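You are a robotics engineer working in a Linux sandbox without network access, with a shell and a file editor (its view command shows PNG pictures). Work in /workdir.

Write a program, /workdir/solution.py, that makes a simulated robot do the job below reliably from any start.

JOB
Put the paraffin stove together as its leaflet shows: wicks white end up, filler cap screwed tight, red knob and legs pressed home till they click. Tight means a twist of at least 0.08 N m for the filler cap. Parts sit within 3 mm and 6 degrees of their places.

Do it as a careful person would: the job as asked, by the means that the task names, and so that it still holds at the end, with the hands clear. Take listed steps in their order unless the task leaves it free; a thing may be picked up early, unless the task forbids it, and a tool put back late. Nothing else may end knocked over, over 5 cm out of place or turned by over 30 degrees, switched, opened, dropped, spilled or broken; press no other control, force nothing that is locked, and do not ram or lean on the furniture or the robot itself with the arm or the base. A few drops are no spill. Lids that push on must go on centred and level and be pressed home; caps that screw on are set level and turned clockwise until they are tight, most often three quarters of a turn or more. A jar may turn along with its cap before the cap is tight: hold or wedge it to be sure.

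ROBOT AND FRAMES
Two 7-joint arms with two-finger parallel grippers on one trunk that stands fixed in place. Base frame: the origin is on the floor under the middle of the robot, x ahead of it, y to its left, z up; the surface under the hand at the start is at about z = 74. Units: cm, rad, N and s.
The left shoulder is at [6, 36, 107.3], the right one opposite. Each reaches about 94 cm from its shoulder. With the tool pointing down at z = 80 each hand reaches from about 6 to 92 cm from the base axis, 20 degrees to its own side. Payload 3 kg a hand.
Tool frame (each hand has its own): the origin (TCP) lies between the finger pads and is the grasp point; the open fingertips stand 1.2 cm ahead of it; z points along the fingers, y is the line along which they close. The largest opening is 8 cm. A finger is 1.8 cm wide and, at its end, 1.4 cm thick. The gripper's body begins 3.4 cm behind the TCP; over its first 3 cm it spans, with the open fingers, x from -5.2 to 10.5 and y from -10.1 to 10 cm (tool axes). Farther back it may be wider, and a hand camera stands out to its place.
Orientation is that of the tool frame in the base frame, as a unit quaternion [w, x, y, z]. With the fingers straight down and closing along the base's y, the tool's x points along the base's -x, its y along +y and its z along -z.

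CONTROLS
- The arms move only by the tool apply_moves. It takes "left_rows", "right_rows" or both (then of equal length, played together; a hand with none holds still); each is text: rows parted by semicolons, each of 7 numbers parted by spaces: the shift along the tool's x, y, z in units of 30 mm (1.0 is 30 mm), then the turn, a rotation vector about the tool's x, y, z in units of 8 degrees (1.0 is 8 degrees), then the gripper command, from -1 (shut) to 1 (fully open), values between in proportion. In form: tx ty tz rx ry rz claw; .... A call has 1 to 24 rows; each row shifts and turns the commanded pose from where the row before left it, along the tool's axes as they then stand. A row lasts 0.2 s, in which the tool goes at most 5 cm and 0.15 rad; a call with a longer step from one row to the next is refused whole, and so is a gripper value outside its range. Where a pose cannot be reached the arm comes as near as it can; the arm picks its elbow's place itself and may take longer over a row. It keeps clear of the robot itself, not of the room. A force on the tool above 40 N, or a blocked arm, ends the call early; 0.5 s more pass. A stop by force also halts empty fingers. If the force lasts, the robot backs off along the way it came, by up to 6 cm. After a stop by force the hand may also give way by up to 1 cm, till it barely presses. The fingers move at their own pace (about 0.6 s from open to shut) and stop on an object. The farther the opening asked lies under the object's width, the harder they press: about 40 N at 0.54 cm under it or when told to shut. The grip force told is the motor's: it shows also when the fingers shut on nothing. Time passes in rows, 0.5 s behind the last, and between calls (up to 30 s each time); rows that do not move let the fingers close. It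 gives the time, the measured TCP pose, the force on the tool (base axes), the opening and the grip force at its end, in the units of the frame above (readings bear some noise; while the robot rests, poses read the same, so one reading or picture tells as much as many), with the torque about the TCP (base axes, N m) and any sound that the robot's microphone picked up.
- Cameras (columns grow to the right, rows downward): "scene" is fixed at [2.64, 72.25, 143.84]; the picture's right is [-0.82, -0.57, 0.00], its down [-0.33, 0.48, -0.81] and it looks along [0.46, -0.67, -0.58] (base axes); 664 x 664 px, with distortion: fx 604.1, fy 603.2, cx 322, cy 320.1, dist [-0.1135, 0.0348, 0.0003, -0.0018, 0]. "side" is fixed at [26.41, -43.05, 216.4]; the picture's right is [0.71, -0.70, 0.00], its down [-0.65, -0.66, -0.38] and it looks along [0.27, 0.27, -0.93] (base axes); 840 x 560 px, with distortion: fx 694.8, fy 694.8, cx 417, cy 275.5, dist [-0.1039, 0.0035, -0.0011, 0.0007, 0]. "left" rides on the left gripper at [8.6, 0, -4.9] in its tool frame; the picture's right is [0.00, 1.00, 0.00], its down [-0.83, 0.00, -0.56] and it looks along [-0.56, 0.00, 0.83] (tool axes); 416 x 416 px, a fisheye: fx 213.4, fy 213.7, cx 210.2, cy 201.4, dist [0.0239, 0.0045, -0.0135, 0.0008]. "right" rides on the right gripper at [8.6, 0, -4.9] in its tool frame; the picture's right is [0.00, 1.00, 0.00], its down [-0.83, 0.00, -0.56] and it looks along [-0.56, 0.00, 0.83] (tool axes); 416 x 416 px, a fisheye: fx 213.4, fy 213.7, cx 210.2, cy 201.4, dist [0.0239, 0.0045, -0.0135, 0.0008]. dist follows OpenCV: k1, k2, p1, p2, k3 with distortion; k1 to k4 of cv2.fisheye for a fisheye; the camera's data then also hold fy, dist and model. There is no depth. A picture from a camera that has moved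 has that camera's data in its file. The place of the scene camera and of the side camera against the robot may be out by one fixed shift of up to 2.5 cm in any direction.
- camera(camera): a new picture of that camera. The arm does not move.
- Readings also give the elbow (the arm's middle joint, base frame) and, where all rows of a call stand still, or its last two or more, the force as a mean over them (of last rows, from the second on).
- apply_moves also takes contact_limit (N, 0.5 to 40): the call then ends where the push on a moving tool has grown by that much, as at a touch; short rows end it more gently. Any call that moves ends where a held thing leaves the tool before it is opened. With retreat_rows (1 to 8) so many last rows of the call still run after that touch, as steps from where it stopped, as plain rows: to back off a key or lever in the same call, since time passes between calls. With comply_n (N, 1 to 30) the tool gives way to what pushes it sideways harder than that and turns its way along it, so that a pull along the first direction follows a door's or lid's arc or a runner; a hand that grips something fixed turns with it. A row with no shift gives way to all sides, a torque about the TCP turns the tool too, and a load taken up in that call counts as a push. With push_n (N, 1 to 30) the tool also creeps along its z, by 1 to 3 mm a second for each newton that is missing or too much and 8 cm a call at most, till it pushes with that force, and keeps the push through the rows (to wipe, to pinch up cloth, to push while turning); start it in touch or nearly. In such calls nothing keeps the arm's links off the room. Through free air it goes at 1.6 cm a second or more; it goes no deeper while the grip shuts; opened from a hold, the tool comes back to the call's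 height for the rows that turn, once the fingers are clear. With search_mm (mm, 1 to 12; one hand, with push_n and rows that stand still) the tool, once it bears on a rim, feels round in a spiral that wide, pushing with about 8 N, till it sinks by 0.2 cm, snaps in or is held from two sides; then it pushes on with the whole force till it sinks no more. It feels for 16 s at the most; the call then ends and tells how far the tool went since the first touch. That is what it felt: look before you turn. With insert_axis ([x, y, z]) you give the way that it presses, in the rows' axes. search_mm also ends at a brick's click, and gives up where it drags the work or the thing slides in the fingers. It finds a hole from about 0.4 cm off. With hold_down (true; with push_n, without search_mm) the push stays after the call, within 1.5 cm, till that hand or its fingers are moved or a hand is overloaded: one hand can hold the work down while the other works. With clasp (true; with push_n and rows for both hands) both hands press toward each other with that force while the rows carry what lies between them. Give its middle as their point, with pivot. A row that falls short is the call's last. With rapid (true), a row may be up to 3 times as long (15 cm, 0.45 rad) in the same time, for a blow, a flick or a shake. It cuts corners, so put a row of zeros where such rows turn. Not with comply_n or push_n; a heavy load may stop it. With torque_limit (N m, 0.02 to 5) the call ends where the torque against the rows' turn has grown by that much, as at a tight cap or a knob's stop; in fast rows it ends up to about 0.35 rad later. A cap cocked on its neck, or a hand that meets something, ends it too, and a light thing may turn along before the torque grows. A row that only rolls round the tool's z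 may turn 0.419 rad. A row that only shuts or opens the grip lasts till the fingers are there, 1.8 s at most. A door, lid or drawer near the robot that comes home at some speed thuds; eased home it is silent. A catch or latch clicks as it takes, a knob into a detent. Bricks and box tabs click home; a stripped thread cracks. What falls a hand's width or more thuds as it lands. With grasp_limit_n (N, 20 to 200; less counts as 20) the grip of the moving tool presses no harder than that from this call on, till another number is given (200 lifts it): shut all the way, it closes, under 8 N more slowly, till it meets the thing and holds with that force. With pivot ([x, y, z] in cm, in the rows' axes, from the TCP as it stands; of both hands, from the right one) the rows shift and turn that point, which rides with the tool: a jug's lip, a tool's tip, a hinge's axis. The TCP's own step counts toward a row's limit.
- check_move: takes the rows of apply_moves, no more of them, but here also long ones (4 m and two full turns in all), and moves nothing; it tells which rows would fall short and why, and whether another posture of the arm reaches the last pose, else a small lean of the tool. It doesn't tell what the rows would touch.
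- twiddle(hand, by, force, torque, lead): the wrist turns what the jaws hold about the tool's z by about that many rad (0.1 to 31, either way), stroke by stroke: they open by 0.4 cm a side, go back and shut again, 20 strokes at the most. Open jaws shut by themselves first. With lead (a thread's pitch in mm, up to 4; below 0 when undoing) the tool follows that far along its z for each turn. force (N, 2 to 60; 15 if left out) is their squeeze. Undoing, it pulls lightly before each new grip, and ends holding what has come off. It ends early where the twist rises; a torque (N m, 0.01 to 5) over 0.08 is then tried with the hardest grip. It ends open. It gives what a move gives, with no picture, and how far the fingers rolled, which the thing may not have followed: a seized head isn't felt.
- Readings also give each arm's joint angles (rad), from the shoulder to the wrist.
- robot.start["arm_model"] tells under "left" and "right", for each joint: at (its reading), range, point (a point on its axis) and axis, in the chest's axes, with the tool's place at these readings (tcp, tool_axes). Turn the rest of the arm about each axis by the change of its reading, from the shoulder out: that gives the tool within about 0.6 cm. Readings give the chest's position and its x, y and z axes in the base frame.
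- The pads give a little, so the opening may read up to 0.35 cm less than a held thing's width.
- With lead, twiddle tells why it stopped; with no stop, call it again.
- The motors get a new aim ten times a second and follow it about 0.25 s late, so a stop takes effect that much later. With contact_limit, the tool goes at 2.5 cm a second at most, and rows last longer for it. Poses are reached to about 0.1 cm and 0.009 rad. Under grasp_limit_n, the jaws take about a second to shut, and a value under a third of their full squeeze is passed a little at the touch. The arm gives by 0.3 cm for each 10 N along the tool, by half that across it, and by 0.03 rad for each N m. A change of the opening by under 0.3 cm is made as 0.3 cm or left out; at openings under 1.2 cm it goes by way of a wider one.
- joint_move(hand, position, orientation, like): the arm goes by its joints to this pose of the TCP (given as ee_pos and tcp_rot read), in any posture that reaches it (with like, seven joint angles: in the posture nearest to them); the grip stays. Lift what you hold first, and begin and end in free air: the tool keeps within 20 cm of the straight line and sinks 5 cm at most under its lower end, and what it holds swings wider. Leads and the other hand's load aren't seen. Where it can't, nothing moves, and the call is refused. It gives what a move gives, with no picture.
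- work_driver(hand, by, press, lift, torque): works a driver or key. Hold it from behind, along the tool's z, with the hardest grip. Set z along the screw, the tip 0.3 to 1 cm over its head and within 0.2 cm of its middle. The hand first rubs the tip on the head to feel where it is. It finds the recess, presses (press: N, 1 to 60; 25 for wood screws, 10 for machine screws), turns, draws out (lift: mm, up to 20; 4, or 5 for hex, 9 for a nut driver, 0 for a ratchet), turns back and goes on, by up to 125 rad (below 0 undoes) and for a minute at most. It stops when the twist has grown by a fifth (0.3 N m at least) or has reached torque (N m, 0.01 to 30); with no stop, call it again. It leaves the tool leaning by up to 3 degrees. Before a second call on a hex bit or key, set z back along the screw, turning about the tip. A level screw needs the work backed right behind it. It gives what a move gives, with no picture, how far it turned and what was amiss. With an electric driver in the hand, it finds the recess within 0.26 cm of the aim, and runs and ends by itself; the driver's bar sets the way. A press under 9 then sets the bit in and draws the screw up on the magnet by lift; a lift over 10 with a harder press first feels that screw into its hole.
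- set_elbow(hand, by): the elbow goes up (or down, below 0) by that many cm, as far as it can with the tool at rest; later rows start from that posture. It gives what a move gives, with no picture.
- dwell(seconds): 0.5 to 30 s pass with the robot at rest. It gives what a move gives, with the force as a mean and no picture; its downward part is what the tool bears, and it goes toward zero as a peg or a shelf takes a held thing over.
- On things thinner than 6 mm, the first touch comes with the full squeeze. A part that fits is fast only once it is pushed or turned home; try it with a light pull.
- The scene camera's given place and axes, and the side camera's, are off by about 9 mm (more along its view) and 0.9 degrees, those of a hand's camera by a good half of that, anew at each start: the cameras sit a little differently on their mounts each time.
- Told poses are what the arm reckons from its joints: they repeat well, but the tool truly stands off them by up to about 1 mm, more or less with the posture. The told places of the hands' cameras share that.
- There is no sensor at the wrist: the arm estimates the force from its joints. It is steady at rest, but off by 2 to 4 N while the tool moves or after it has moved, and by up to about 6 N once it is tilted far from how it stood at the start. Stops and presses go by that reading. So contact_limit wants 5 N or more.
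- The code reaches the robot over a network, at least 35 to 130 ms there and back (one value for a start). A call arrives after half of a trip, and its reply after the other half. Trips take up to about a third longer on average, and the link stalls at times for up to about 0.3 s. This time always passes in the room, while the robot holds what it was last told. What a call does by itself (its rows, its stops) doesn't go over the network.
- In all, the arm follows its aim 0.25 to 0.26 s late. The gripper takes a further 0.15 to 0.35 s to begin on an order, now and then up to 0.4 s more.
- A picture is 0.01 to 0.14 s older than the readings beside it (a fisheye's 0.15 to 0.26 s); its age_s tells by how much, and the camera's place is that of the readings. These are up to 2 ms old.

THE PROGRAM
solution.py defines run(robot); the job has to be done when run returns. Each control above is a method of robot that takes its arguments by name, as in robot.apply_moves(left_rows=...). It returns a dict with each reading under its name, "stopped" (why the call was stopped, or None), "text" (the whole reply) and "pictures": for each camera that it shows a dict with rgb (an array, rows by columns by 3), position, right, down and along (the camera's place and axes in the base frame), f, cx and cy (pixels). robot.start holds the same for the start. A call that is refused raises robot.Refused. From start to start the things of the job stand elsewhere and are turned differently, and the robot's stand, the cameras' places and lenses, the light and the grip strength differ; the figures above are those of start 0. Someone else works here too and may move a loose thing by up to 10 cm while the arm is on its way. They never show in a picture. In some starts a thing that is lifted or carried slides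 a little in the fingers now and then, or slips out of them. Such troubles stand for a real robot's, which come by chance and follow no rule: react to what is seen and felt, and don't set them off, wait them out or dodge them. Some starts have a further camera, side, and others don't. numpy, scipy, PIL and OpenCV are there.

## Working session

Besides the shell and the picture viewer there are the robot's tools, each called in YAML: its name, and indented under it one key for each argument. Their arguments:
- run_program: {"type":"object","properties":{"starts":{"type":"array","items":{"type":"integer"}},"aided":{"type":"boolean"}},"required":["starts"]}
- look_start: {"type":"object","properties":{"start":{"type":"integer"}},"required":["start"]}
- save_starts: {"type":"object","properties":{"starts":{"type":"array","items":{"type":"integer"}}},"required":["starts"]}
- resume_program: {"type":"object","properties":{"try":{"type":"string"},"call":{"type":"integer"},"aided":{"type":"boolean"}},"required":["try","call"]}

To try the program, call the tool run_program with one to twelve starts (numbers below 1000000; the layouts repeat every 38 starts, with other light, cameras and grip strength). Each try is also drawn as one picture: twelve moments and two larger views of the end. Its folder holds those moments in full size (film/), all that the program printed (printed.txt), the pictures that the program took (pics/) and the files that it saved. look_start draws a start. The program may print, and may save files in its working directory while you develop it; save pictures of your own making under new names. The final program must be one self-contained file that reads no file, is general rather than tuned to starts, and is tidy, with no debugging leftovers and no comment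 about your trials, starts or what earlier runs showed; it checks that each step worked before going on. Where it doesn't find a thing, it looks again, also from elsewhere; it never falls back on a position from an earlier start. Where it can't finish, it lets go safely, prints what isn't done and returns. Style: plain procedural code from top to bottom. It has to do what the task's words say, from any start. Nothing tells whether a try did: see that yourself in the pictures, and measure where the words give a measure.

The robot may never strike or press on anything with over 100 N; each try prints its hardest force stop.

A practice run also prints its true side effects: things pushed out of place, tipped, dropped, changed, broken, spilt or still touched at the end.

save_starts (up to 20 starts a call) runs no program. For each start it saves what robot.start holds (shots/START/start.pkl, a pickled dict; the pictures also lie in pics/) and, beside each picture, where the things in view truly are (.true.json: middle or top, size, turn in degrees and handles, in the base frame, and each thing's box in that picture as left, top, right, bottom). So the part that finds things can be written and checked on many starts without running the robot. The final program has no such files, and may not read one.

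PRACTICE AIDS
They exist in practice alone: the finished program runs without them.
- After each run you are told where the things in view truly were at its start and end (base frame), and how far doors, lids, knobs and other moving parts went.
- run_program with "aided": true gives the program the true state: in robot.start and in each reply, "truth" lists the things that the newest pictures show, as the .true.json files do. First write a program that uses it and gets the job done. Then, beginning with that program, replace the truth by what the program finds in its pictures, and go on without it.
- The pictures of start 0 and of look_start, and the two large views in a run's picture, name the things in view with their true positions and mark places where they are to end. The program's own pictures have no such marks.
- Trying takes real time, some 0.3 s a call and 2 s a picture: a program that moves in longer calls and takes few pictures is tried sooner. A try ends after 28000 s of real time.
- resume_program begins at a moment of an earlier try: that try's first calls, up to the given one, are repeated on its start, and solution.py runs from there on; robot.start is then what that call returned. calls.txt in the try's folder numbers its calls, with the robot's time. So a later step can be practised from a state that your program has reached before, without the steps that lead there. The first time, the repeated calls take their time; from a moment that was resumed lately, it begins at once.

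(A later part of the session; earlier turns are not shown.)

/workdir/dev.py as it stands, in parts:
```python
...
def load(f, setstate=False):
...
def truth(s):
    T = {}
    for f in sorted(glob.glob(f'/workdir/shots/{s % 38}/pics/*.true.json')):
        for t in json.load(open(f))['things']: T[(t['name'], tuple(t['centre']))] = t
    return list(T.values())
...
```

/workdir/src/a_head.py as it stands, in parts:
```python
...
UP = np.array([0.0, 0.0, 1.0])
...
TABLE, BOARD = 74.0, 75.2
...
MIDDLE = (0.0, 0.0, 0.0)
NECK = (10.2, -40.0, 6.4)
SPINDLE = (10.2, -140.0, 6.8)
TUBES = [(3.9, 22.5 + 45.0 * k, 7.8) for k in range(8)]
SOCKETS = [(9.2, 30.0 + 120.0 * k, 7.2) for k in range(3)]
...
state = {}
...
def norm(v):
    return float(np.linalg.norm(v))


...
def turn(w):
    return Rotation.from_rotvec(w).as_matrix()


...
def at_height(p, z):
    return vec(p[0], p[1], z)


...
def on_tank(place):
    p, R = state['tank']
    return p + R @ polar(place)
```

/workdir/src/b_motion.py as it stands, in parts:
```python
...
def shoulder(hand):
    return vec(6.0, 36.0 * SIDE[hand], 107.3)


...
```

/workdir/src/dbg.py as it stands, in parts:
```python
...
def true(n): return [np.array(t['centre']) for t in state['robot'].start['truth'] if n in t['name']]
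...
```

```bash
cd /workdir && cat src/e_parts.py src/f_find.py src/dbg.py dev.py mont.py
```

```text
# ---------------------------------------------------------------- the parts
# A part's own frame has its origin in the middle of its lower end and z along its axis.

def pan_outline(eye):
    curves = [cylinder(eye, 10.64, 0.0, 1.7, 90)]
    for z in (0.0, 1.7):
        points, tangents, normals = rim = circle(UP * z, 10.22, 90)
        curves.append(only((points, tangents, -normals), facing(eye, rim) == (z > 0)))
    for k in range(3):
        boss = 9.2 * flat(k * THIRD)
        points, tangents, normals = cylinder(eye - boss, 1.1, 0.0, 1.17, 20, sides=2)
        curves.append(only((points + boss, tangents, normals), np.linalg.norm((points + boss)[:, :2], axis=1) < 9.3))
        curves.append(circle(boss + UP * 1.17, 0.42, 8))
        along = flat((k + 0.5) * THIRD)
        for normal in (np.cross(UP, along), np.cross(along, UP)):
            z = 0.86 if eye @ normal > 0.19 else 2.7
            curves.append(stroke(3.8 * along + 0.19 * normal + UP * z, 8.5 * along + 0.19 * normal + UP * z, normal, 10))
    return [('light', -1, *joined(curves))]


def outline_of(name):
    def outline(eye):
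        if name == 'filler cap':
            shape = cylinder(eye, 1.44, 0.08, 1.72, 36, sides=3)
            return [('brass', 1, *shape), ('any', 1, *shape)]
        if name == 'red knob':
            return [('red', 1, *cylinder(eye, 1.3, 0.0, 1.85, 36, sides=3))]
        if name == 'wick':
            return [('brass', 1, *cylinder(eye, 0.49, 1.6, 3.5, 12, (False, False), 6)),
                    ('brass', -1, *cylinder(eye, 0.38, 3.9, 4.7, 16, (False, True), 2))]
        if name == 'leg':
            return [('light', -1, *joined([cylinder(eye, 0.58, 2.5, 11.2, 16, (False, False), 16),
                                           cylinder(eye, 0.35, 11.9, 12.35, 12, (False, True), 2)]))]
        if name == 'inner sleeve':
            shape = cylinder(eye, 2.8, 0.0, 8.14, 40, (True, False), 12)
            lid = circle(UP * 8.14, 2.8, 40)
            return [('any', 1, *shape), ('brass', -1, *only(lid, (eye[2] > 10.0) | facing(eye, lid)))]
        if name == 'outer sleeve':
            return [('blue', 'line', *circle(UP * 8.19, 5.145, 70)), ('any', 1, *cylinder(eye, 5.22, 0.0, 8.0, 50, (True, False)))]
        if name == 'heat shield':
            return [('blue', 'line', *circle(UP * 9.5, 7.32, 80)), ('green', 1, *cylinder(eye, 7.35, 0.0, 9.0, 60, (True, False)))]
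        return pan_outline(eye)
    return outline


def spot(name, z, inner, around):
    return [(name, z, 1.0, (0.0, inner)), (name, z, -1.0, (around, around + 0.7))]


def hoop(name, z, radius, width):
    return [(name, z, 1.0, (radius - width, radius + width)), (name, z, -0.5, (radius + 1.2, radius + 2.0)),
            (name, z, -0.5, (radius - 2.0, radius - 1.2))]


def bar(name, z, length, width):
    return [(name, z, 1.0, (-length, length, -width, width)), (name, z, -0.5, (-length, length, width + 1.0, width + 1.7)),
            (name, z, -0.5, (-length, length, -width - 1.7, -width - 1.0)),
            (name, z, -0.25, (length + 1.0, length + 1.7, -width, width)),
            (name, z, -0.25, (-length - 1.7, -length - 1.0, -width, width))]


# In the order of the leaflet. radius, height, wall: its size; places: where it belongs on the tank;
# seat, entry: the height of its lower end above the tank's foot when it is home and when it meets its guide;
# width: the opening when it is held; grips: the heights to hold it at; beside: where, if not on its axis;
# standing, lying: the marks by which it is found; sure: the share of its edges that have to be seen.
PARTS = {
    'filler cap': dict(radius=1.5, height=1.8, places=[NECK], seat=5.6, entry=6.4, width=2.85, grips=(1.7, 1.3),
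                       standing=spot('brass', 0.5, 1.0, 2.4), sure=0.4),
    'red knob': dict(radius=1.35, height=1.85, places=[SPINDLE], seat=5.45, entry=6.8, width=2.7, grips=(1.7, 1.3),
                     standing=spot('red', 0.5, 1.0, 2.4), sure=0.4),
    'wick': dict(radius=0.5, height=4.7, places=TUBES, seat=6.35, entry=7.8, width=0.86, grips=(3.6, 4.2),
                 standing=spot('pale', 4.4, 0.31, 0.9) + spot('brass', 2.5, 0.31, 1.5),
                 lying=bar('brass', 0.3, 1.7, 0.31), sure=0.4),
    'inner sleeve': dict(radius=2.85, height=8.6, places=[MIDDLE], seat=6.4, entry=7.8, width=5.63, grips=(7.2, 6.2),
                         standing=spot('pale', 8.2, 2.4, 3.6), lying=bar('pale', 2.2, 3.9, 2.2), sure=0.4),
    'outer sleeve': dict(radius=5.25, height=8.2, wall=0.25, places=[MIDDLE], seat=6.35, entry=7.2, width=0.3,
                         grips=(7.2,), beside=[(0, 5.12), (0, -5.12)], standing=hoop('rim', 7.9, 5.15, 0.3), sure=0.3),
    'heat shield': dict(radius=7.42, height=9.5, wall=0.25, places=[MIDDLE], seat=6.35, entry=7.2, width=0.3,
                        grips=(8.5,), beside=[(0, 7.28), (0, -7.28)],
                        standing=hoop('pale', 9.2, 7.3, 0.3) + [('green', 4.5, 0.5, (7.0, 7.6))], sure=0.3),
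    'leg': dict(radius=0.6, height=12.6, places=SOCKETS, seat=5.2, entry=7.2, width=1.14, grips=(10.3, 11.0),
                standing=[mark for z in (3.5, 7.0, 10.5) for mark in spot('dark', z, 0.31, 1.5)],
                lying=bar('dark', 0.3, 5.7, 0.31), sure=0.4),
    'pan support': dict(radius=10.65, height=2.75, wall=0.45, places=[MIDDLE], seat=16.35, entry=17.8, width=0.38,
                        grips=(2.0,), beside=[(4.3, 0), (-4.3, 0), (5.8, 0), (-5.8, 0)],
                        standing=hoop('dark', 0.8, 10.45, 0.3), sure=0.35),
}
SQUAT = ('filler cap', 'red knob')
RACKED = ('wick', 'leg')
CLICKING = ('red knob', 'leg')


def seat_of(item):
    name, k = item
    return at_height(on_tank(PARTS[name]['places'][k]), state['tank'][0][2] + PARTS[name]['seat'])


def home_of(item):
    """A part's pose on the stove; the bosses of the pan support lie over the sockets."""
    return seat_of(item), state['tank'][1] @ turn(UP * math.radians(SOCKETS[0][1]))


def middle_of(name, pose):
    return pose[0] + pose[1][:, 2] * PARTS[name]['height'] / 2


def tilt_of(pose):
    return angle(UP, pose[1][:, 2])


# ---------------------------------------------------------------- finding the parts
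# state['loose'] holds, for each kind of part, the poses of those that are not on the stove yet.

LEVEL = [1.0, 1.0, 0.02, 1e-3, 1e-3, 0.3]
FREE = [1.0, 1.0, 0.5, 0.3, 0.3, 0.3]


def past_edge(point):
    """How far a point lies outside the board, and the way out."""
    p, R = state['board']
    local = (point - p) @ R
    over = np.abs(local[:2]) - BOARD_HALF
    k = int(np.argmax(over))
    return over[k], R[:, k] * np.sign(local[k])


def standing_poses(name, point, yaw=0.0):
    """The ways a part can stand with its middle near a point: on the board, on the table or across the edge."""
    radius = PARTS[name]['radius']
    over, out = past_edge(point)
    R = turn(UP * yaw)
    poses = [((at_height(point, BOARD), R), LEVEL)] if over < 1.0 else []
    if over > radius - 1.0:
        poses.append(((at_height(point, TABLE), R), LEVEL))
    if -0.7 < over < radius + 1.5:
        tilt = min(0.55, math.asin((BOARD - TABLE) / (radius + np.clip(over, 0.3 * radius + 1.0, radius + 1.0))))
        shift = -out * math.sin(tilt) * PARTS[name]['height'] * (0.5 if name in SQUAT else 0.9)
        poses.append(((at_height(point, TABLE + radius * math.sin(tilt)) + shift, turn(np.cross(UP, out) * tilt) @ R), FREE))
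    return poses


def lying_pose(name, point, heading):
    level = BOARD if past_edge(point)[0] < 0 else TABLE
    middle = at_height(point, level + PARTS[name]['radius'] - 0.03)
    return (middle - flat(heading) * PARTS[name]['height'] / 2, pointing(flat(heading))), LEVEL


def fit_part(shots, name, pose, slack, reaches=(6, 4, 3, 2, 2)):
    """Fits a part's pose; a round part does not turn about its own axis."""
    about = middle_of(name, pose), np.eye(3)
    pose, quality = fit(shots, outline_of(name), pose, slack, reaches, screens_but(name), about)
    return (pose if name == 'pan support' else (pose[0], pointing(pose[1][:, 2]))), quality


def screens_but(name):
    """The cylinders that can hide something: the tank and the big parts."""
    screens = [(state['tank'][0], UP, 11.3, 5.3)]
    for other in ('inner sleeve', 'outer sleeve', 'heat shield'):
        if other != name and (other, 0) in state['done']:
            screens.append((seat_of((other, 0)), UP, PARTS[other]['radius'] + 0.1, PARTS[other]['height']))
    return screens


def best_pose(shots, name, guesses):
    """The best of several first guesses; a pose that is not level has to be clearly better than one that is."""
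    results = [(fit_part(shots, name, pose, slack), slack is FREE) for pose, slack in guesses]
    (pose, quality), _ = max(results, key=lambda result: result[0][1] - 0.05 * result[1])
    if name not in RACKED:
        free, better = fit_part(shots, name, pose, FREE, (4, 3, 2, 2))
        if better > quality + 0.05 and angle(free[1][:, 2], pose[1][:, 2]) > (0.2 if name in SQUAT else 0.03):
            return free, better
    return pose, quality


def guesses_at(name, point):
    yaws = np.arange(8) * THIRD / 8 if name == 'pan support' else [0.0]
    guesses = [guess for yaw in yaws for guess in standing_poses(name, point, yaw)]
    if name in SQUAT:
        guesses += [lying_pose(name, point, heading) for heading in np.arange(4) * math.pi / 4]
    return guesses


def candidates(shots, name):
    """All poses at which the pictures show this kind of part, the surest first."""
    part = PARTS[name]
    points = grid(state['board'][0], (BOARD_HALF[0] + 24, BOARD_HALF[1] + 24))
    on_board = np.abs((points - state['board'][0]) @ state['board'][1])
    allowed = (on_board[..., 0] < BOARD_HALF[0] + 16) & (on_board[..., 1] < BOARD_HALF[1] + 14)
    allowed &= np.linalg.norm((points - state['tank'][0])[..., :2], axis=-1) > 11.0 + part['radius']
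    on_leaflet = (points - state['leaflet'][0]) @ state['leaflet'][1]
    allowed &= (on_leaflet[..., 0] < 1.5 - part['radius']) | (np.abs(on_leaflet[..., 1]) > 21.0)
    wanted = len(part['places']) - sum(item[0] == name for item in state['done'])
    spots = hunt(shots, part['standing'], points, allowed=allowed, count=wanted + 3)
    found = [(best_pose(shots, name, guesses_at(name, point)), score) for score, point, _ in spots if score > 0.5 * spots[wanted - 1][0]]
    if 'lying' in part and (name not in RACKED or sum(quality > part['sure'] for (_, quality), _ in found) < wanted):
        for score, point, heading in hunt(shots, part['lying'], points, np.arange(18) * math.pi / 18, allowed, 3):
            found.append((best_pose(shots, name, [lying_pose(name, point, heading + k * math.pi) for k in (0, 1)]), score))
    poses = []
    for (pose, quality), score in sorted(found, key=lambda entry: -entry[0][1] * entry[1]):
        middle = middle_of(name, pose)
        if all(norm((middle - middle_of(name, other))[:2]) > 2.0 * part['radius'] for other, _, _ in poses):
            poses.append((pose, quality, score))
    return poses


import pickle, time
np.set_printoptions(precision=2, suppress=True, linewidth=160)
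def keep(shot, name, extra=None):
    s = {k: v for k, v in shot.items() if k not in ('layers', 'clear', 'rgb')}
    s['mount'] = dict(state['mount']); s['tank'] = state.get('tank'); s['done'] = set(state['done']); s['extra'] = extra
    pickle.dump(s, open(name + '.pkl', 'wb')); return shot
def look(hand):
    r = state['robot'].camera(camera=hand); s = make_shot(hand, r['pictures'][hand])
    s['raw'] = np.array(r['pictures'][hand]['rgb']); s['truth'] = r.get('truth')
    return s
def begin(robot):
    state.update(robot=robot, reading=robot.start, jaws={'left': 8.0, 'right': 8.0}, done=set(), mount={h: np.zeros(6) for h in SIDE}, balance={h: np.ones(3, np.float32) for h in SIDE})
def quickcal(robot):
    shots = [make_shot(h, robot.start['pictures'][h]) for h in SIDE]
    c, score = tank_middle(shots)
    c = at_height(c, BOARD + 7)
    cal = []
    for hand in ('right', 'left'):
        o = OTHER[hand]; s = SIDE[hand]
        move(o, (at_height(tool(o)[0], 103), DOWN), (vec(c[0] - 8, c[1] - 38 * s, 105), DOWN))
        for k, (yaw, ahead, above, lean) in enumerate([(0, 6, 13, (0, 0)), (-1.2 * s, 5, 8, (0, 0)), (0, 0, 8, (0, 0.4)), (1.0 * s, 5, 8, (0, 0)), (0, 3, 6, (0, 0))]):
            move(hand, view_pose(c, yaw, ahead, above, lean))
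            cal.append(keep(look(hand), 'cal_%s%d' % (hand, k)))
    c, sc = tank_middle(cal[:1]); yaw = tank_yaw(cal[:1], c)
    state['tank'], q = fit(cal, tank_outline, (at_height(c, BOARD), turn(UP * yaw)), [2, 2, 0.03, 0.001, 0.001, 0.1], (16, 12, 8, 6, 4, 3, 2, 2, 2), mounts=True)
    move('left', (at_height(c, 100), DOWN))
    pickle.dump((state['tank'], state['mount']), open('calib.pkl', 'wb'))
def extra_text(r):
    skip = ('time_s', 'left_', 'right_', 'chest', 'left joints', 'right joints', 'stopped in')
    return ' | '.join(l for l in r['text'].split('\n') if not l.startswith(skip))[:400]
def rep(hand, label=''):
    r = state['reading']; p, R = tool(hand)
    print('%-10s t%.0f' % (label, r['time_s']), p, 'yaw %.2f' % bearing(-R[:, 0]), 'F', read(hand, 'ft_force').round(1), 'T', read(hand, 'torque').round(3), 'o%.2f g%.0f' % (read(hand, 'opening'), read(hand, 'grip_force')), (r.get('stopped') or '')[:90], {k: v for k, v in r.items() if 'sound' in k or 'heard' in k} or '', extra_text(r))
def true(n): return [np.array(t['centre']) for t in state['robot'].start['truth'] if n in t['name']]
def eye_pose(eye, yaw, lean=0.0):
    R = upright(yaw) @ turn([0, lean, 0])
    return eye - R @ vec(8.6, 0, -4.9), R
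def snap(name, cam='scene'):
    from PIL import Image
    Image.fromarray(np.array(state['robot'].camera(camera=cam)['pictures'][cam]['rgb']).astype(np.uint8)).save(name + '.png')
def now(n):
    T = state['robot'].camera(camera='scene').get('truth') or []
    for h in SIDE:
        if not any(n in t['name'] for t in T): T = T + (state['robot'].camera(camera=h).get('truth') or [])
    return [(t['centre'], t['yaw'], t['tilt'], *[(k, t[k]) for k in t if k not in ('name', 'centre', 'yaw', 'tilt', 'size', 'box', 'foot_top_z')]) for t in T if n in t['name']]
def fold(h, y, period=math.pi):
    m = -0.3 * SIDE[h]
    return m + wrap((y - m) * 2 * math.pi / period) * period / 2 / math.pi
def resumed(robot, d):
    begin(robot); state['tank'], state['mount'] = pickle.load(open('/workdir/runs/%s/calib.pkl' % d, 'rb'))
    call('dwell', seconds=0.5)
    for h in SIDE: state['jaws'][h] = float(read(h, 'opening'))
import pickle, glob, json, sys, time
for _f in sorted(glob.glob('/workdir/src/[a-z]_*.py')): exec(compile(open(_f).read(), _f, 'exec'))
np.set_printoptions(precision=3, suppress=True, linewidth=160)
state.update(done=set(), mount={h: np.zeros(6) for h in SIDE}, balance={h: np.ones(3, np.float32) for h in SIDE})
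def load(f, setstate=False):
    s = pickle.load(open(f, 'rb'))
    h = s['hand']; q = Rotation.from_matrix(s['tool'][1]).as_quat()
    state['reading'] = {h + '_tcp_rot': [q[3], *q[:3]], h + '_ee_pos': s['tool'][0], h + '_opening': s['gap']}
    pic = dict(rgb=s['raw'], position=s['eye'], right=s['axes'][:, 0], down=s['axes'][:, 1], along=s['axes'][:, 2], f=s['focus'][0], fy=s['focus'][1], cx=s['centre'][0], cy=s['centre'][1], dist=s['lens'])
    if setstate:
        state['mount'] = dict(s['mount']); state['done'] = set(s['done'])
        if s['tank'] is not None: state['tank'] = s['tank']
    o = make_shot(h, pic); o['raw'] = s['raw']; o['truth'] = s.get('truth'); o['name'] = f.split('/')[-1][:-4]; o['extra'] = s.get('extra'); return o
def truth(s):
    T = {}
    for f in sorted(glob.glob(f'/workdir/shots/{s % 38}/pics/*.true.json')):
        for t in json.load(open(f))['things']: T[(t['name'], tuple(t['centre']))] = t
    return list(T.values())
def draw(shot, items=(), sc=2, at=None, half=60):
    im = cv2.resize(np.ascontiguousarray(shot['raw'][:, :, ::-1]), None, fx=sc, fy=sc, interpolation=cv2.INTER_CUBIC)
    for outline, (p, R) in items:
        for c in outline((camera(shot)[0] - p) @ R):
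            for u in project(shot, p + c[2] @ R.T): cv2.circle(im, tuple((((u + 0.5) * sc - 0.5) * 16).astype(int)), 12, (255, 0, 255), -1, cv2.LINE_AA, 4)
    if at is not None:
        u = project(shot, at) * sc; im = cv2.getRectSubPix(im, (int(2 * half * sc), int(2 * half * sc)), (float(u[0]), float(u[1])))
    cv2.putText(im, shot['name'], (4, 14), 0, 0.45, (0, 255, 255), 1)
    return im
def show(ims, cols, out='/workdir/pics/v.png'):
    h = max(i.shape[0] for i in ims); w = max(i.shape[1] for i in ims)
    ims = [cv2.copyMakeBorder(i, 0, h - i.shape[0], 0, w - i.shape[1], 0) for i in ims]
    while len(ims) % cols: ims.append(np.zeros_like(ims[0]))
    cv2.imwrite(out, np.vstack([np.hstack(ims[i:i + cols]) for i in range(0, len(ims), cols)]))
def dataset(s, run='008', fresh=False):
    """per-hand calibration; returns cal+survey shots"""
    import os
    d = f'/workdir/runs/{run}_start{s}'; cache = f'/tmp/cal_{run}_{s}.pkl'
    state['mount'] = {h: np.zeros(6) for h in SIDE}; state['done'] = set(); state['tanks'] = {}
    state['balance'] = {h: np.ones(3, np.float32) for h in SIDE}
    if os.path.exists(cache) and not fresh: state.update(pickle.load(open(cache, 'rb')))
    else:
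        for h in SIDE:
            cal = [load(f'{d}/cal_{h}{k}.pkl') for k in range(5)]
            c, sc = tank_middle(cal[:1]); yaw = tank_yaw(cal[:1], c)
            state['tank'], q = fit(cal, tank_outline, (at_height(c, BOARD), turn(UP * yaw)), [2, 2, 0.02, 0.001, 0.001, 0.1], (16, 12, 8, 6, 4, 3, 2, 2, 2), mount=True)
            state['tanks'][h] = state['tank']; state['q_' + h] = (round(sc, 2), round(q, 2))
            state['balance'][h] = white_balance(cal, state['tank'][0])
        pickle.dump({k: state[k] for k in ('mount', 'tanks', 'tank', 'balance')}, open(cache, 'wb'))
    return [load(f'{d}/cal_{h}0.pkl') for h in SIDE] + [load(f'{d}/sv_{h}{k}.pkl') for h in SIDE for k in range(3)]
STARTS = (0, 4, 5, 8, 13, 14, 16, 18, 20, 23, 28)
TN = {'filler cap': 'filler cap', 'wick': 'wick', 'leg': 'stove leg', 'inner sleeve': 'inner flame sleeve', 'outer sleeve': 'outer flame sleeve', 'heat shield': 'heat shield', 'pan support': 'pan support', 'red knob': 'xx'}
FN = {'filler cap': 'cap', 'wick': 'wicks', 'leg': 'legs', 'inner sleeve': 'inner', 'outer sleeve': 'outer', 'heat shield': 'shield', 'pan support': 'pan', 'red knob': 'knob'}
def trues(s, name): return [t for t in truth(s) if t['name'] == TN[name]]
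def scene(s):
    import os
    shots = dataset(s); c = f'/tmp/board_{s}.pkl'
    if not os.path.exists(c):
        state['board'], q = find_board(shots); pickle.dump((state['board'], find_leaflet(shots)[1:]), open(c, 'wb'))
    state['board'], state['leaflet'] = pickle.load(open(c, 'rb'))
    return shots
import sys,pickle,cv2,numpy as np
# usage: mont.py cols scale [crop=x0,y0,x1,y1] files...
cols=int(sys.argv[1]); sc=float(sys.argv[2]); fs=sys.argv[3:]
crop=None
if fs[0].startswith('crop='): crop=[int(v) for v in fs[0][5:].split(',')]; fs=fs[1:]
ims=[]
for f in fs:
    im=pickle.load(open(f,'rb'))['raw'][:,:,::-1] if f.endswith('pkl') else cv2.imread(f)
    if crop: im=im[crop[1]:crop[3],crop[0]:crop[2]]
    im=cv2.resize(np.ascontiguousarray(im),None,fx=sc,fy=sc,interpolation=cv2.INTER_CUBIC if sc>1 else cv2.INTER_AREA)
    cv2.putText(im,f.split('/')[-1][:-4],(4,14),0,0.5,(0,255,255),1)
    ims.append(im)
h=max(i.shape[0] for i in ims); w=max(i.shape[1] for i in ims)
ims=[cv2.copyMakeBorder(i,0,h-i.shape[0],0,w-i.shape[1],0) for i in ims]
while len(ims)%cols: ims.append(np.zeros_like(ims[0]))
cv2.imwrite('/workdir/pics/v.png',np.vstack([np.hstack(ims[i:i+cols]) for i in range(0,len(ims),cols)]))
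```

View /workdir/start0/pics/000_scene.png

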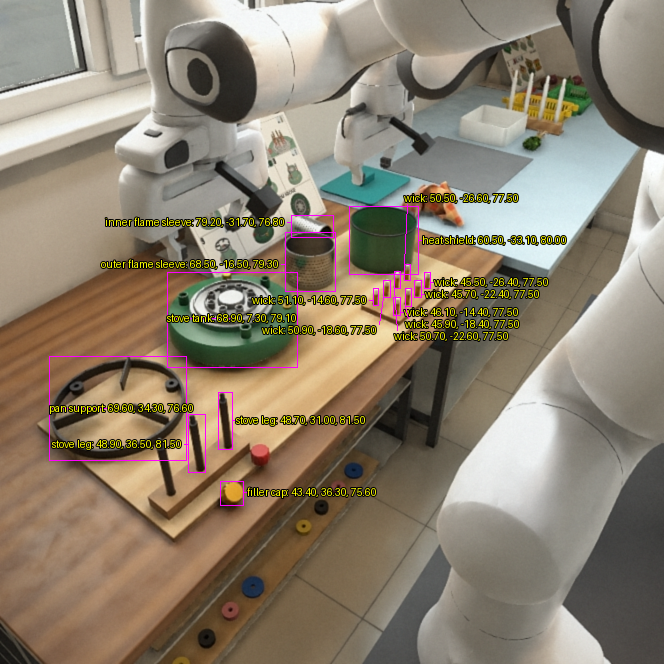

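```bash
cd /workdir && cat src/e5.py src/e6.py src/e7.py src/e8.py src/e9.py src/e3.py; ls runs; cat tab.py | head -30
```

```text
def eye_pose(eye, yaw, lean=0.0):
    R = upright(yaw) @ turn([0, lean, 0])
    return eye - R @ vec(8.6, 0, -4.9), R
def run(robot):
    begin(robot); quickcal(robot)
    c = state['tank'][0]
    T = robot.start['truth']
    def true(n): return [np.array(t['centre']) for t in T if t['name'] == n]
    for hand in ('left', 'right'):
        s = SIDE[hand]; shots = []
        for k, (dx, dy) in enumerate([(-16, 16), (-12, 40), (6, 28)]):
            move(hand, eye_pose(vec(c[0] + dx, c[1] + s * dy, 106), 0, 0.3))
            shots.append(keep(look(hand), 'sv_%s%d' % (hand, k)))
        if hand == 'left':
            pts = grid((c[0] - 5, c[1] + 22), (28, 30), 0.3) + UP * 76.5
            m = sum(spread(np.prod(from_above(sh, ramp(sh['maps']['red'], 0.6, 1.0), pts), 0), annulus(0, 1.2, 0.3)) for sh in shots)
            legs = true('stove leg')
            items = [('knob', pts[peak(m)], 96), ('cap', true('filler cap')[0], 96), ('legs', max(legs, key=lambda v: v[1]), 99), ('pan', true('pan support')[0], 97)]
        else:
            items = [('wicks', np.mean(true('wick'), 0), 93), ('inner', true('inner flame sleeve')[0], 97), ('outer', true('outer flame sleeve')[0], 98), ('shield', true('heat shield')[0], 100)]
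        for name, p, z in items:
            for k, (dx, dy) in enumerate([(-1, 0), (-8, 7), (-8, -7)]):
                move(hand, eye_pose(vec(p[0] + dx, p[1] + dy, z), 0, 0.15))
                keep(look(hand), '%s%d' % (name, k), p)
        move(hand, (at_height(tool(hand)[0], 103), DOWN), (vec(c[0] - 8, c[1] + 38 * s, 105), DOWN))
def run(robot):
    begin(robot); quickcal(robot)
    h = 'left'
    c, TR = state['tank']; print(c)
    cap = true('filler cap')[0]
    neck = on_tank(NECK); print('neck', neck)
    y0 = wrap(bearing(neck - c) + math.pi)
    R = upright(-0.8)
    jaws(h, 4.5, 1)
    move(h, (at_height(cap, 95), R), (at_height(cap, 80), R)); move(h, (at_height(cap, 77.1), R), step=1.0)
    jaws(h, 0)
    move(h, (at_height(cap, 90), R))
    R = upright(y0 + 0.55)
    move(h, (at_height(neck, 90), R), (at_height(neck, 84.2), R)); settle(h, at_height(neck, 84.2), R); rep(h, 'over')
    move(h, (at_height(neck, 83.6), R), step=0.2)
    play(h, still(3), push_n=8, search_mm=4); rep(h, 'search'); print(now('cap'))
    for k in range(20):
        r = call('twiddle', hand=h, by=1.1, force=15, torque=0.12, lead=2)
        odd = 'fingers rolled: 1.1 |' not in extra_text(r) or not extra_text(r).startswith('fingers') or not extra_text(r).endswith('2')
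        if odd or k % 4 == 0: rep(h, 'tw%d' % k); print(now('cap'), now('tank'))
        state['jaws'][h] = float(read(h, 'opening'))
        if odd:
            print({k: v for k, v in r.items() if not k.startswith(('left', 'right', 'chest', 'truth', 'text'))})
            break
        p, _ = tool(h); move(h, (at_height(neck, p[2]), R))
    p, R = tool(h); move(h, (p + UP * 5, R)); keep(look(h), 'end')
    move(h, (p + UP * 12, R))
    # knob
    knob = vec(65.06, 21.47, 0); R = upright(-0.8); jaws(h, 4.5, 1)
    move(h, (at_height(knob, 95), R), (at_height(knob, 80), R)); move(h, (at_height(knob, 76.9), R), step=1.0)
    jaws(h, 0); rep(h, 'knob'); move(h, (at_height(knob, 92), R))
    sp = on_tank(SPINDLE); R = upright(wrap(bearing(sp - c) + math.pi)); print(sp)
    move(h, (at_height(sp, 92), R), (at_height(sp, 84.5), R)); settle(h, at_height(sp, 84.3), R); keep(look(h), 'kover')
    move(h, (at_height(sp, 81.6), R), step=0.2, contact_limit=6); rep(h, 'touch')
    for f in (6, 12, 18, 25):
        play(h, still(5), push_n=f); rep(h, 'push%d' % f)
    p, R = tool(h)
    move(h, (p + UP * 0.6, R), step=0.1, contact_limit=6); rep(h, 'pull')
    jaws(h, 4.0); move(h, (p + UP * 4, R)); keep(look(h), 'kend'); move(h, (p + UP * 15, R))
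def run(robot):
    begin(robot); quickcal(robot)
    c, TR = state['tank']; print(c)
    move('left', (vec(c[0] - 8, c[1] + 38, 105), DOWN))
    h = 'right'
    W = sorted(true('wick'), key=lambda v: -v[1] * 10 + v[0])
    for k, (w, off) in enumerate(zip(W[:3], (0, 0.15, 0.3))):
        R = upright(math.pi / 2); jaws(h, 2.2, 1)
        move(h, (at_height(w, 92), R), (at_height(w, 82), R)); settle(h, at_height(w, 82), R); move(h, (at_height(w, 79.5), R), step=1.0)
        jaws(h, 0); rep(h, 'wick')
        move(h, (at_height(w, 84), R), step=1.0); rep(h, 'lift'); move(h, (at_height(w, 92), R)); keep(look(h), 'wheld%d' % k)
        t = on_tank(TUBES[k]) + vec(off, 0, 0); y = bearing(t - c) + math.pi / 2; y = 0.85 + wrap(2 * (y - 0.85)) / 2; R = upright(y); print(t)
        move(h, (at_height(t, 92), R), (at_height(t, 88), R)); settle(h, at_height(t, 88), R); keep(look(h), 'wover%d' % k)
        move(h, (at_height(t, 84.3), R), step=0.2, contact_limit=5); rep(h, 'touch')
        if k: play(h, still(3), push_n=6, search_mm=4); rep(h, 'search')
        else: play(h, still(3), push_n=6); rep(h, 'push')
        jaws(h, 1.8); p, _ = tool(h); move(h, (p + UP * 6, R)); keep(look(h), 'wend%d' % k)
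        print([v for v in now('wick') if v[0][2] > 78 or v[2] > 2], now('tank'))
    move(h, (at_height(p, 100), R))
def run(robot):
    begin(robot)
    h = 'right'
    def test(name, mid, off, z, yaw, gap=3.5):
        R = upright(yaw); p = at_height(mid, z) + R[:, 1] * off; jaws(h, gap, 1)
        move(h, (at_height(p, 98), R), (p + UP * 4, R)); move(h, (p, R), step=1.0)
        jaws(h, 0); play(h, still(3)); rep(h, name); print(now(name)); keep(look(h), name + '%d' % z)
        for dz in (0.5, 1, 2, 4, 8):
            move(h, (p + UP * dz, R), step=0.3); play(h, still(2)); print(dz, read(h, 'ft_force').round(1), read(h, 'opening'), read(h, 'grip_force'), now(name))
        keep(look(h), name + 'up%d' % z)
        move(h, (p + UP * 0.3, R), step=0.5, contact_limit=8); jaws(h, gap); move(h, (at_height(p, 98), R))
    test('outer', true('outer')[0], -5.15, 81.9, 0)
    test('shield', true('shield')[0], 7.32, 83.7, 0)
def run(robot):
    begin(robot)
    for h in SIDE: print([j['range'] for j in robot.start['arm_model'][h]['joints']] if 'joints' in robot.start['arm_model'][h] else str(robot.start['arm_model'][h])[:200])
    def chk(h, *poses):
        rows, last = [], tool(h)
        for p in poses:
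            rr = rows_between(h, last, p, 100); n = max(1, math.ceil(len(rr) / 5)); 
            rows += rr[:0]
            (p0, R0), (p1, R1) = last, p
            rows.append(np.r_[R0.T @ (p1 - p0) / 3, turn_of(R0.T @ R1) / math.radians(8)]); last = p
        r = robot.check_move(**{h + '_rows': as_text(h, rows)}); print({k: v for k, v in r.items() if k != 'text'}, r['text'][:500])
    chk('left', (vec(60, 10, 90), upright(1)), (vec(60, 10, 80), upright(1)))
    chk('left', (vec(60, 10, 90), upright(1)), (vec(95, 10, 80), upright(1)), (vec(60, 10, 90), upright(1)))
    chk('left', (vec(60, 10, 90), upright(1.5)), (vec(60, 10, 90), upright(3)))
    for h in SIDE:
        s = SIDE[h]
        move(h, (vec(32, 52 * s, 108), DOWN)); rep(h, 'park'); print(read(h, 'elbow'))
    h = 'left'
    for p in (vec(45, 30, 100), vec(70, 0, 100), vec(50, -20, 100), vec(75, 45, 100)):
        move(h, (p, DOWN)); print(p, read(h, 'joint angles'), state['reading'][h + " joints allow a turn about the tool's z of"], round(bearing(p - vec(6, 36, 0)), 2))
    move(h, (vec(95, 45, 100), DOWN)); rep(h, 'far'); print(state['reading']['stopped'])
    move(h, (vec(32, 52, 108), DOWN)); h = 'right'
    for p in (vec(45, -30, 100), vec(70, 0, 100), vec(50, 20, 100)):
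        move(h, (p, DOWN)); print(p, read(h, 'joint angles'), state['reading'][h + " joints allow a turn about the tool's z of"], round(bearing(p - vec(6, -36, 0)), 2))
import pickle, time
np.set_printoptions(precision=3, suppress=True, linewidth=160)
def keep(shot, name):
    s = {k: v for k, v in shot.items() if k not in ('maps', 'clear', 'rgb')}
    s['raw'] = state['raw']; s['mount'] = dict(state['mount']); s['tank'] = state.get('tank'); s['truth'] = state.get('truth'); s['done'] = set(state['done'])
    pickle.dump(s, open(name + '.pkl', 'wb')); return shot
def look(hand):
    r = state['robot'].camera(camera=hand); state['raw'] = np.array(r['pictures'][hand]['rgb']); state['truth'] = r.get('truth')
    return make_shot(hand, r['pictures'][hand])
def run(robot):
    state.update(robot=robot, reading=robot.start, jaws={'left': 8.0, 'right': 8.0}, done=set(), mount={h: np.zeros(6) for h in SIDE})
    shots = [make_shot(h, robot.start['pictures'][h]) for h in SIDE]
    c, score = tank_middle(shots)
    c = at_height(c, BOARD + 7)
    cal = []
    for hand in ('left', 'right'):
        o = OTHER[hand]; s = SIDE[hand]
        move(o, (vec(c[0] - 8, c[1] - 38 * s, 105), DOWN))
        keep(look(o), 'sv_%s0' % o)
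        for k, (yaw, ahead, above, lean) in enumerate([(0, 6, 13, (0, 0)), (-1.2 * s, 5, 8, (0, 0)), (0, 0, 8, (0, 0.4)), (1.0 * s, 5, 8, (0, 0)), (0, 3, 6, (0, 0))]):
            move(hand, view_pose(c, yaw, ahead, above, lean))
            cal.append(keep(look(hand), 'cal_%s%d' % (hand, k)))
        move(hand, (at_height(c, 100), DOWN))
        for k, (dx, dy, z) in enumerate([(14, 16, 101), (14, 38, 101), (-8, 20, 99)]):
            move(hand, (vec(min(c[0] + dx, 80), c[1] + dy * s, z), DOWN))
            keep(look(hand), 'sv_%s%d' % (hand, k + 1))
    t = time.time()
    c, sc = tank_middle(cal[:1]); yaw = tank_yaw(cal[:1], c)
    pose, q = fit(cal, tank_outline, (at_height(c, BOARD), turn(UP * yaw)), [2, 2, 0.03, 0.001, 0.001, 0.1], (16, 12, 8, 6, 4, 3, 2, 2, 2), mounts=True)
    print(round(score, 2), pose[0], round(math.degrees(bearing(pose[1][:, 0])), 2), round(q, 2), state['mount'], round(time.time() - t, 1))
003_start0
004_start0
005_start0
006_start0
006_start13
006_start14
006_start23
007_start14
008_start0
008_start13
008_start14
008_start16
008_start18
008_start20
008_start23
008_start28
008_start4
008_start5
008_start8
008_start9
009_start28
010_start28
011_start28
012_start28
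013_start28
014_start28
015_start28
016_start28
import json,glob,pickle
for s in range(38):
    T={}
    for f in sorted(glob.glob(f'shots/{s}/pics/*.true.json')):
        for t in json.load(open(f))['things']:
            T[(t['name'],tuple(t['centre']))]=t
    d=pickle.load(open(f'shots/{s}/start.pkl','rb'))
    print('==',s,list(d['pictures']),d['left_ee_pos'],d['right_ee_pos'])
    w=[t for k,t in T.items() if k[0]=='wick']
    out=[]
    for k,t in sorted(T.items()):
        if k[0]=='wick': continue
        out.append(f"{k[0].replace('flame ','').replace('stove ','')} {t['centre']} y{t['yaw']:.0f} t{t['tilt']}")
    print('  ','; '.join(out))
    print('   wicks',len(w),[(t['centre'][:2],t['tilt']) for t in w if t['tilt']!=0], min(t['centre'] for t in w), max(t['centre'] for t in w))
```

```bash
cd /workdir && cat > tab2.py <<'E'
from dev import *
for s in range(38):
    T=truth(s)
    def f(n):
        t=[x for x in T if x['name']==n]
        if not t: return '      -       '
        t=t[0]; c=t['centre']; return '%3.0f,%3.0f,%4.1f%s'%(c[0],c[1],c[2],('t%d'%t['tilt']).ljust(3) if t['tilt']>1 else '   ')
    w=np.mean([x['centre'] for x in T if x['name']=='wick'],0); l=np.mean([x['centre'] for x in T if x['name']=='stove leg'],0)
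    tk=[x for x in T if x['name']=='stove tank'][0]
    print('%2d T%3.0f,%3.0f y%4.0f|c%s|i%s|o%s|s%s|p%s|w%3.0f,%3.0f|l%3.0f,%3.0f'%(s,*tk['centre'][:2],tk['yaw'],f('filler cap'),f('inner flame sleeve'),f('outer flame sleeve'),f('heat shield'),f('pan support'),w[0],w[1],l[0],l[1]))
E
python3 tab2.py
```

```text
 0 T 69,  7 y  -3|c 43, 36,75.6t35|i 79,-32,76.8t90|o 68,-16,79.3   |s 60,-33,80.0   |p 70, 34,76.6   |w 48,-20|l 49, 34
 1 T 60, -3 y -91|c 49, 20,76.1   |i 58,-39,79.5   |o 82, -1,79.0t10|s 76,-42,79.8t9 |p 68, 26,76.6   |w 53,-26|l 52, 28
 2 T 60,  6 y -90|c 54, 25,76.1   |i 53,-42,76.8t90|o 80, -3,79.3   |s 76,-34,79.8t9 |p 66, 46,76.6   |w 54,-17|l 52, 37
 3 T 62, -0 y -86|c 50, 22,76.1   |i 53,-39,79.5   |o 76,-18,79.3   |s 72,-39,80.0   |p 76, 32,76.6   |w 57,-24|l 51, 30
 4 T 59, -4 y -91|c 47, 13,76.1   |i 51,-45,79.5   |o 72,-22,79.3   |s 77,-44,79.6t7 |p 65, 23,76.6   |w 52,-27|l 51, 27
 5 T 69, -1 y 176|c 53, 24,76.1   |i 50,-36,79.5   |o 64,-23,79.3   |s 64,-42,80.0   |p 76, 31,76.6   |w 49,-23|l 52, 31
 6 T 52,  4 y -92|c 42, 29,76.1   |i 44,-45,76.8t90|o 71, -7,79.3   |s 68,-32,79.9   |p 63, 34,76.6   |w 44,-19|l 44, 35
 7 T 52, 16 y -92|c 44, 32,76.1   |i 47,-26,79.5   |o 62, -3,79.3   |s 63,-24,80.0   |p 64, 53,76.6   |w 45, -7|l 45, 48
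 8 T 55, -2 y -91|c 43, 15,76.1   |i 42,-38,79.5   |o 76, -5,79.1t11|s 63,-37,80.0   |p 64, 38,76.6   |w 48,-25|l 47, 29
 9 T 68, 12 y -92|c 58, 29,76.1   |i 64,-37,76.8t90|o 80, -6,79.3   |s 82,-23,80.0   |p 86, 41,76.6   |w 60,-11|l 60, 44
10 T 67,  1 y  79|c 45, 42,74.9   |i 55,-41,79.5   |o 59,-21,79.3   |s 72,-44,79.7t8 |p 64, 34,76.6   |w 49,-28|l 45, 26
11 T 54, 10 y -91|c 44, 32,76.1   |i 41,-39,76.8t90|o 64,-13,79.3   |s 57,-32,80.0   |p 72, 41,76.6   |w 47,-14|l 47, 41
12 T 51,  5 y -88|c 40, 28,76.1   |i 48,-44,76.8t90|o 72,  8,79.1t12|s 66,-38,79.8t8 |p 56, 46,76.6   |w 46,-19|l 42, 36
13 T 45, 10 y -90|c 36, 27,76.1   |i 40,-25,79.5   |o 50,-12,79.3   |s 62,-32,79.5t6 |p 60, 46,76.5t6 |w 38,-13|l 37, 41
14 T 61,  3 y -90|c 62, 48,75.5t89|i 59,-36,79.5   |o 75,-15,79.3   |s 77,-32,80.0   |p 69, 29,76.6   |w 55,-20|l 52, 34
15 T 68,  6 y -88|c 52, 39,75.5t29|i 60,-35,79.5   |o 82,-12,79.3   |s 84,-27,80.0   |p 80, 34,76.6   |w 62,-17|l 58, 37
16 T 51, -3 y -93|c 54, 12,76.1   |i 47,-41,79.5   |o 63,-22,79.3   |s 64,-44,79.7t8 |p 64, 30,76.6   |w 43,-26|l 44, 28
17 T 74, -8 y  90|c 58, 15,76.1   |i 70,-34,79.5   |o 84,-31,79.3   |s 78,-50,79.9   |p 77, 23,76.6   |w 60,-33|l 58, 21
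18 T 58, -2 y -93|c 47, 28,76.1   |i 55,-38,79.5   |o 71,-21,79.3   |s 70,-42,80.0   |p 71, 35,76.6   |w 51,-25|l 52, 29
19 T 53,  2 y -91|c 45, 46,74.9   |i 48,-48,76.8t90|o 66,-17,79.3   |s 65,-36,80.0   |p 65, 32,76.6   |w 46,-22|l 44, 33
20 T 66,-11 y -93|c 52, 10,75.6t32|i 52,-49,79.5   |o 86,-26,79.1t12|s 78,-48,80.0   |p 78, 20,76.6   |w 58,-34|l 59, 21
21 T 60,  1 y -90|c 50, 47,74.9   |i 51,-42,79.5   |o 82,-16,79.0t11|s 76,-34,80.0   |p 67, 41,76.6   |w 53,-23|l 51, 32
22 T 62, 15 y 175|c 39,  9,76.1   |i 42,-30,79.5   |o 59, -7,79.3   |s 66,-30,79.6t7 |p 69, 46,76.6   |w 43,-11|l 45, 43
23 T 68, -2 y  84|c 71, 17,76.1   |i 64,-54,76.8t90|o 72,-27,79.3   |s 79,-45,80.0   |p 72, 35,76.6   |w 59,-28|l 53, 26
24 T 66,  3 y -93|c 61, 26,76.1   |i 52,-33,79.5   |o 79,-16,79.3   |s 76,-34,80.0   |p 80, 36,76.6   |w 58,-20|l 59, 34
25 T 59,  8 y -94|c 48, 48,75.5t30|i 44,-26,79.5   |o 71,-11,79.3   |s 67,-29,80.0   |p 72, 38,76.6   |w 51,-15|l 53, 39
26 T 54,  7 y -90|c 54, 24,76.1   |i 48,-42,76.8t90|o 76,-16,79.1t12|s 71,-34,79.6t7 |p 62, 42,76.6   |w 48,-16|l 46, 38
27 T 66, -1 y -93|c 53, 24,75.5t33|i 61,-39,79.5   |o 73,-24,79.3   |s 82,-44,79.5t6 |p 81, 32,76.6   |w 58,-24|l 59, 30
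28 T 60,  2 y -91|c 55, 20,76.1   |i 54,-36,79.5   |o 82, -4,79.0t11|s 76,-38,79.8t9 |p 72, 39,76.6   |w 53,-22|l 52, 33
29 T 58,  2 y -88|c 41, 10,76.1   |i 46,-35,79.5   |o 63,-18,79.3   |s 65,-40,79.7t8 |p 62, 40,76.6   |w 43,-22|l 42, 32
30 T 55,  6 y -90|c 41, 43,75.6t33|i 53,-31,79.5   |o 77, -7,79.1t12|s 67,-25,80.0   |p 68, 32,76.6   |w 49,-17|l 46, 37
31 T 55, -5 y -93|c 44, 28,76.1   |i 41,-45,79.5   |o 78,  3,79.0t10|s 64,-46,80.0   |p 62, 29,76.6   |w 48,-28|l 48, 26
32 T 72, -1 y  -7|c 49, 18,75.5t31|i 57,-40,79.5   |o 75,-22,79.3   |s 76,-42,79.8t9 |p 73, 34,76.6   |w 55,-26|l 55, 29
33 T 52, -1 y -93|c 38, 16,75.5t30|i 38,-40,79.5   |o 70,-23,79.3   |s 62,-43,80.0   |p 62, 32,76.6   |w 44,-24|l 45, 30
34 T 67,  7 y -88|c 64, 35,76.1   |i 57,-31,79.5   |o 86,-12,79.3   |s 76,-32,80.0   |p 82, 40,76.6   |w 61,-17|l 57, 38
35 T 50,  6 y -90|c 49, 21,76.1   |i 40,-29,79.5   |o 69,-18,79.3   |s 62,-39,79.7t8 |p 65, 33,76.6   |w 43,-17|l 41, 37
36 T 53, -0 y -86|c 37, 19,75.5t29|i 45,-36,79.5   |o 60,-21,79.3   |s 68,-44,79.8t8 |p 67, 29,76.6   |w 48,-24|l 42, 30
37 T 60,-10 y -90|c 46,  9,75.5t33|i 50,-51,79.5   |o 83, -2,79.0t10|s 76,-50,79.7t8 |p 77, 20,76.6   |w 54,-34|l 52, 20
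```

```bash
cd /workdir && cat > tab3.py <<'E'
from dev import *
for s in range(38):
    tk=[x for x in truth(s) if x['name']=='stove tank'][0]
    state['tank']=(at_height(tk['centre'],BOARD),turn(UP*math.radians(tk['yaw'])))
    d=lambda pl,h: norm((on_tank(pl)-shoulder(h))[:2])
    row=[d(NECK,'left'),d(NECK,'right'),d(SPINDLE,'left'),d(SPINDLE,'right'),max(d(t,'right') for t in TUBES),max(d(t,'left') for t in SOCKETS),d(MIDDLE,'left'),d(MIDDLE,'right')]
    if max(row[0],row[2],row[4],row[5])>76: print('%2d neck %.1f %.1f spindle %.1f %.1f tubes(R) %.1f sockets(L) %.1f mid %.1f %.1f'%(s,*row))
E
python3 tab3.py; python3 - <<'E'
import json,glob
t=json.load(open(sorted(glob.glob('/workdir/shots/0/pics/*scene*.true.json'))[0]))
print([ (x['name'],x.get('size')) for x in t['things']][:30]); print([k for k in t])
E
```

```text
 0 neck 78.9 79.2 spindle 64.9 66.2 tubes(R) 80.1 sockets(L) 75.2 mid 69.1 76.4
 5 neck 63.4 70.3 spindle 77.9 82.8 tubes(R) 76.4 sockets(L) 82.4 mid 73.2 72.6
 9 neck 62.9 68.3 spindle 57.3 79.0 tubes(R) 82.0 sockets(L) 73.0 mid 65.8 78.3
10 neck 74.7 81.6 spindle 79.3 71.8 tubes(R) 75.2 sockets(L) 79.1 mid 70.4 71.5
15 neck 67.2 65.4 spindle 59.3 74.4 tubes(R) 78.9 sockets(L) 76.5 mid 68.6 75.0
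17 neck 82.8 83.1 spindle 90.7 77.6 tubes(R) 77.8 sockets(L) 88.8 mid 80.9 73.9
20 neck 75.4 55.5 spindle 65.8 63.0 tubes(R) 68.6 sockets(L) 84.0 mid 75.6 64.7
22 neck 50.8 75.9 spindle 66.3 85.8 tubes(R) 79.4 sockets(L) 68.9 mid 60.0 75.7
23 neck 75.6 80.4 spindle 81.7 72.2 tubes(R) 74.4 sockets(L) 80.8 mid 72.4 70.5
24 neck 66.8 61.7 spindle 59.4 71.5 tubes(R) 75.3 sockets(L) 76.3 mid 68.5 71.5
27 neck 69.0 59.9 spindle 61.0 69.2 tubes(R) 73.4 sockets(L) 78.3 mid 70.3 69.6
32 neck 85.2 78.0 spindle 71.2 64.6 tubes(R) 78.6 sockets(L) 81.4 mid 75.4 74.8
34 neck 65.8 64.9 spindle 58.0 74.1 tubes(R) 78.4 sockets(L) 75.2 mid 67.3 74.6
37 neck 72.3 51.0 spindle 61.5 58.4 tubes(R) 64.0 sockets(L) 80.2 mid 71.5 60.1
[('stove tank', [24.0, 24.0, 7.8]), ('wick', [1.0, 1.0, 4.7]), ('wick', [1.0, 1.0, 4.7]), ('wick', [1.0, 1.0, 4.7]), ('wick', [1.0, 1.0, 4.7]), ('wick', [1.0, 1.0, 4.7]), ('wick', [1.0, 1.0, 4.7]), ('wick', [1.0, 1.0, 4.7]), ('heat shield', [14.8, 14.8, 9.5]), ('wick', [1.0, 1.0, 4.7]), ('inner flame sleeve', [5.7, 5.6, 8.6]), ('outer flame sleeve', [10.6, 10.5, 8.2]), ('pan support', [21.3, 21.3, 2.8]), ('stove leg', [1.2, 1.2, 12.6]), ('stove leg', [1.2, 1.2, 12.6]), ('filler cap', [3.0, 2.9, 1.8])]
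['time_s', 'things']
```

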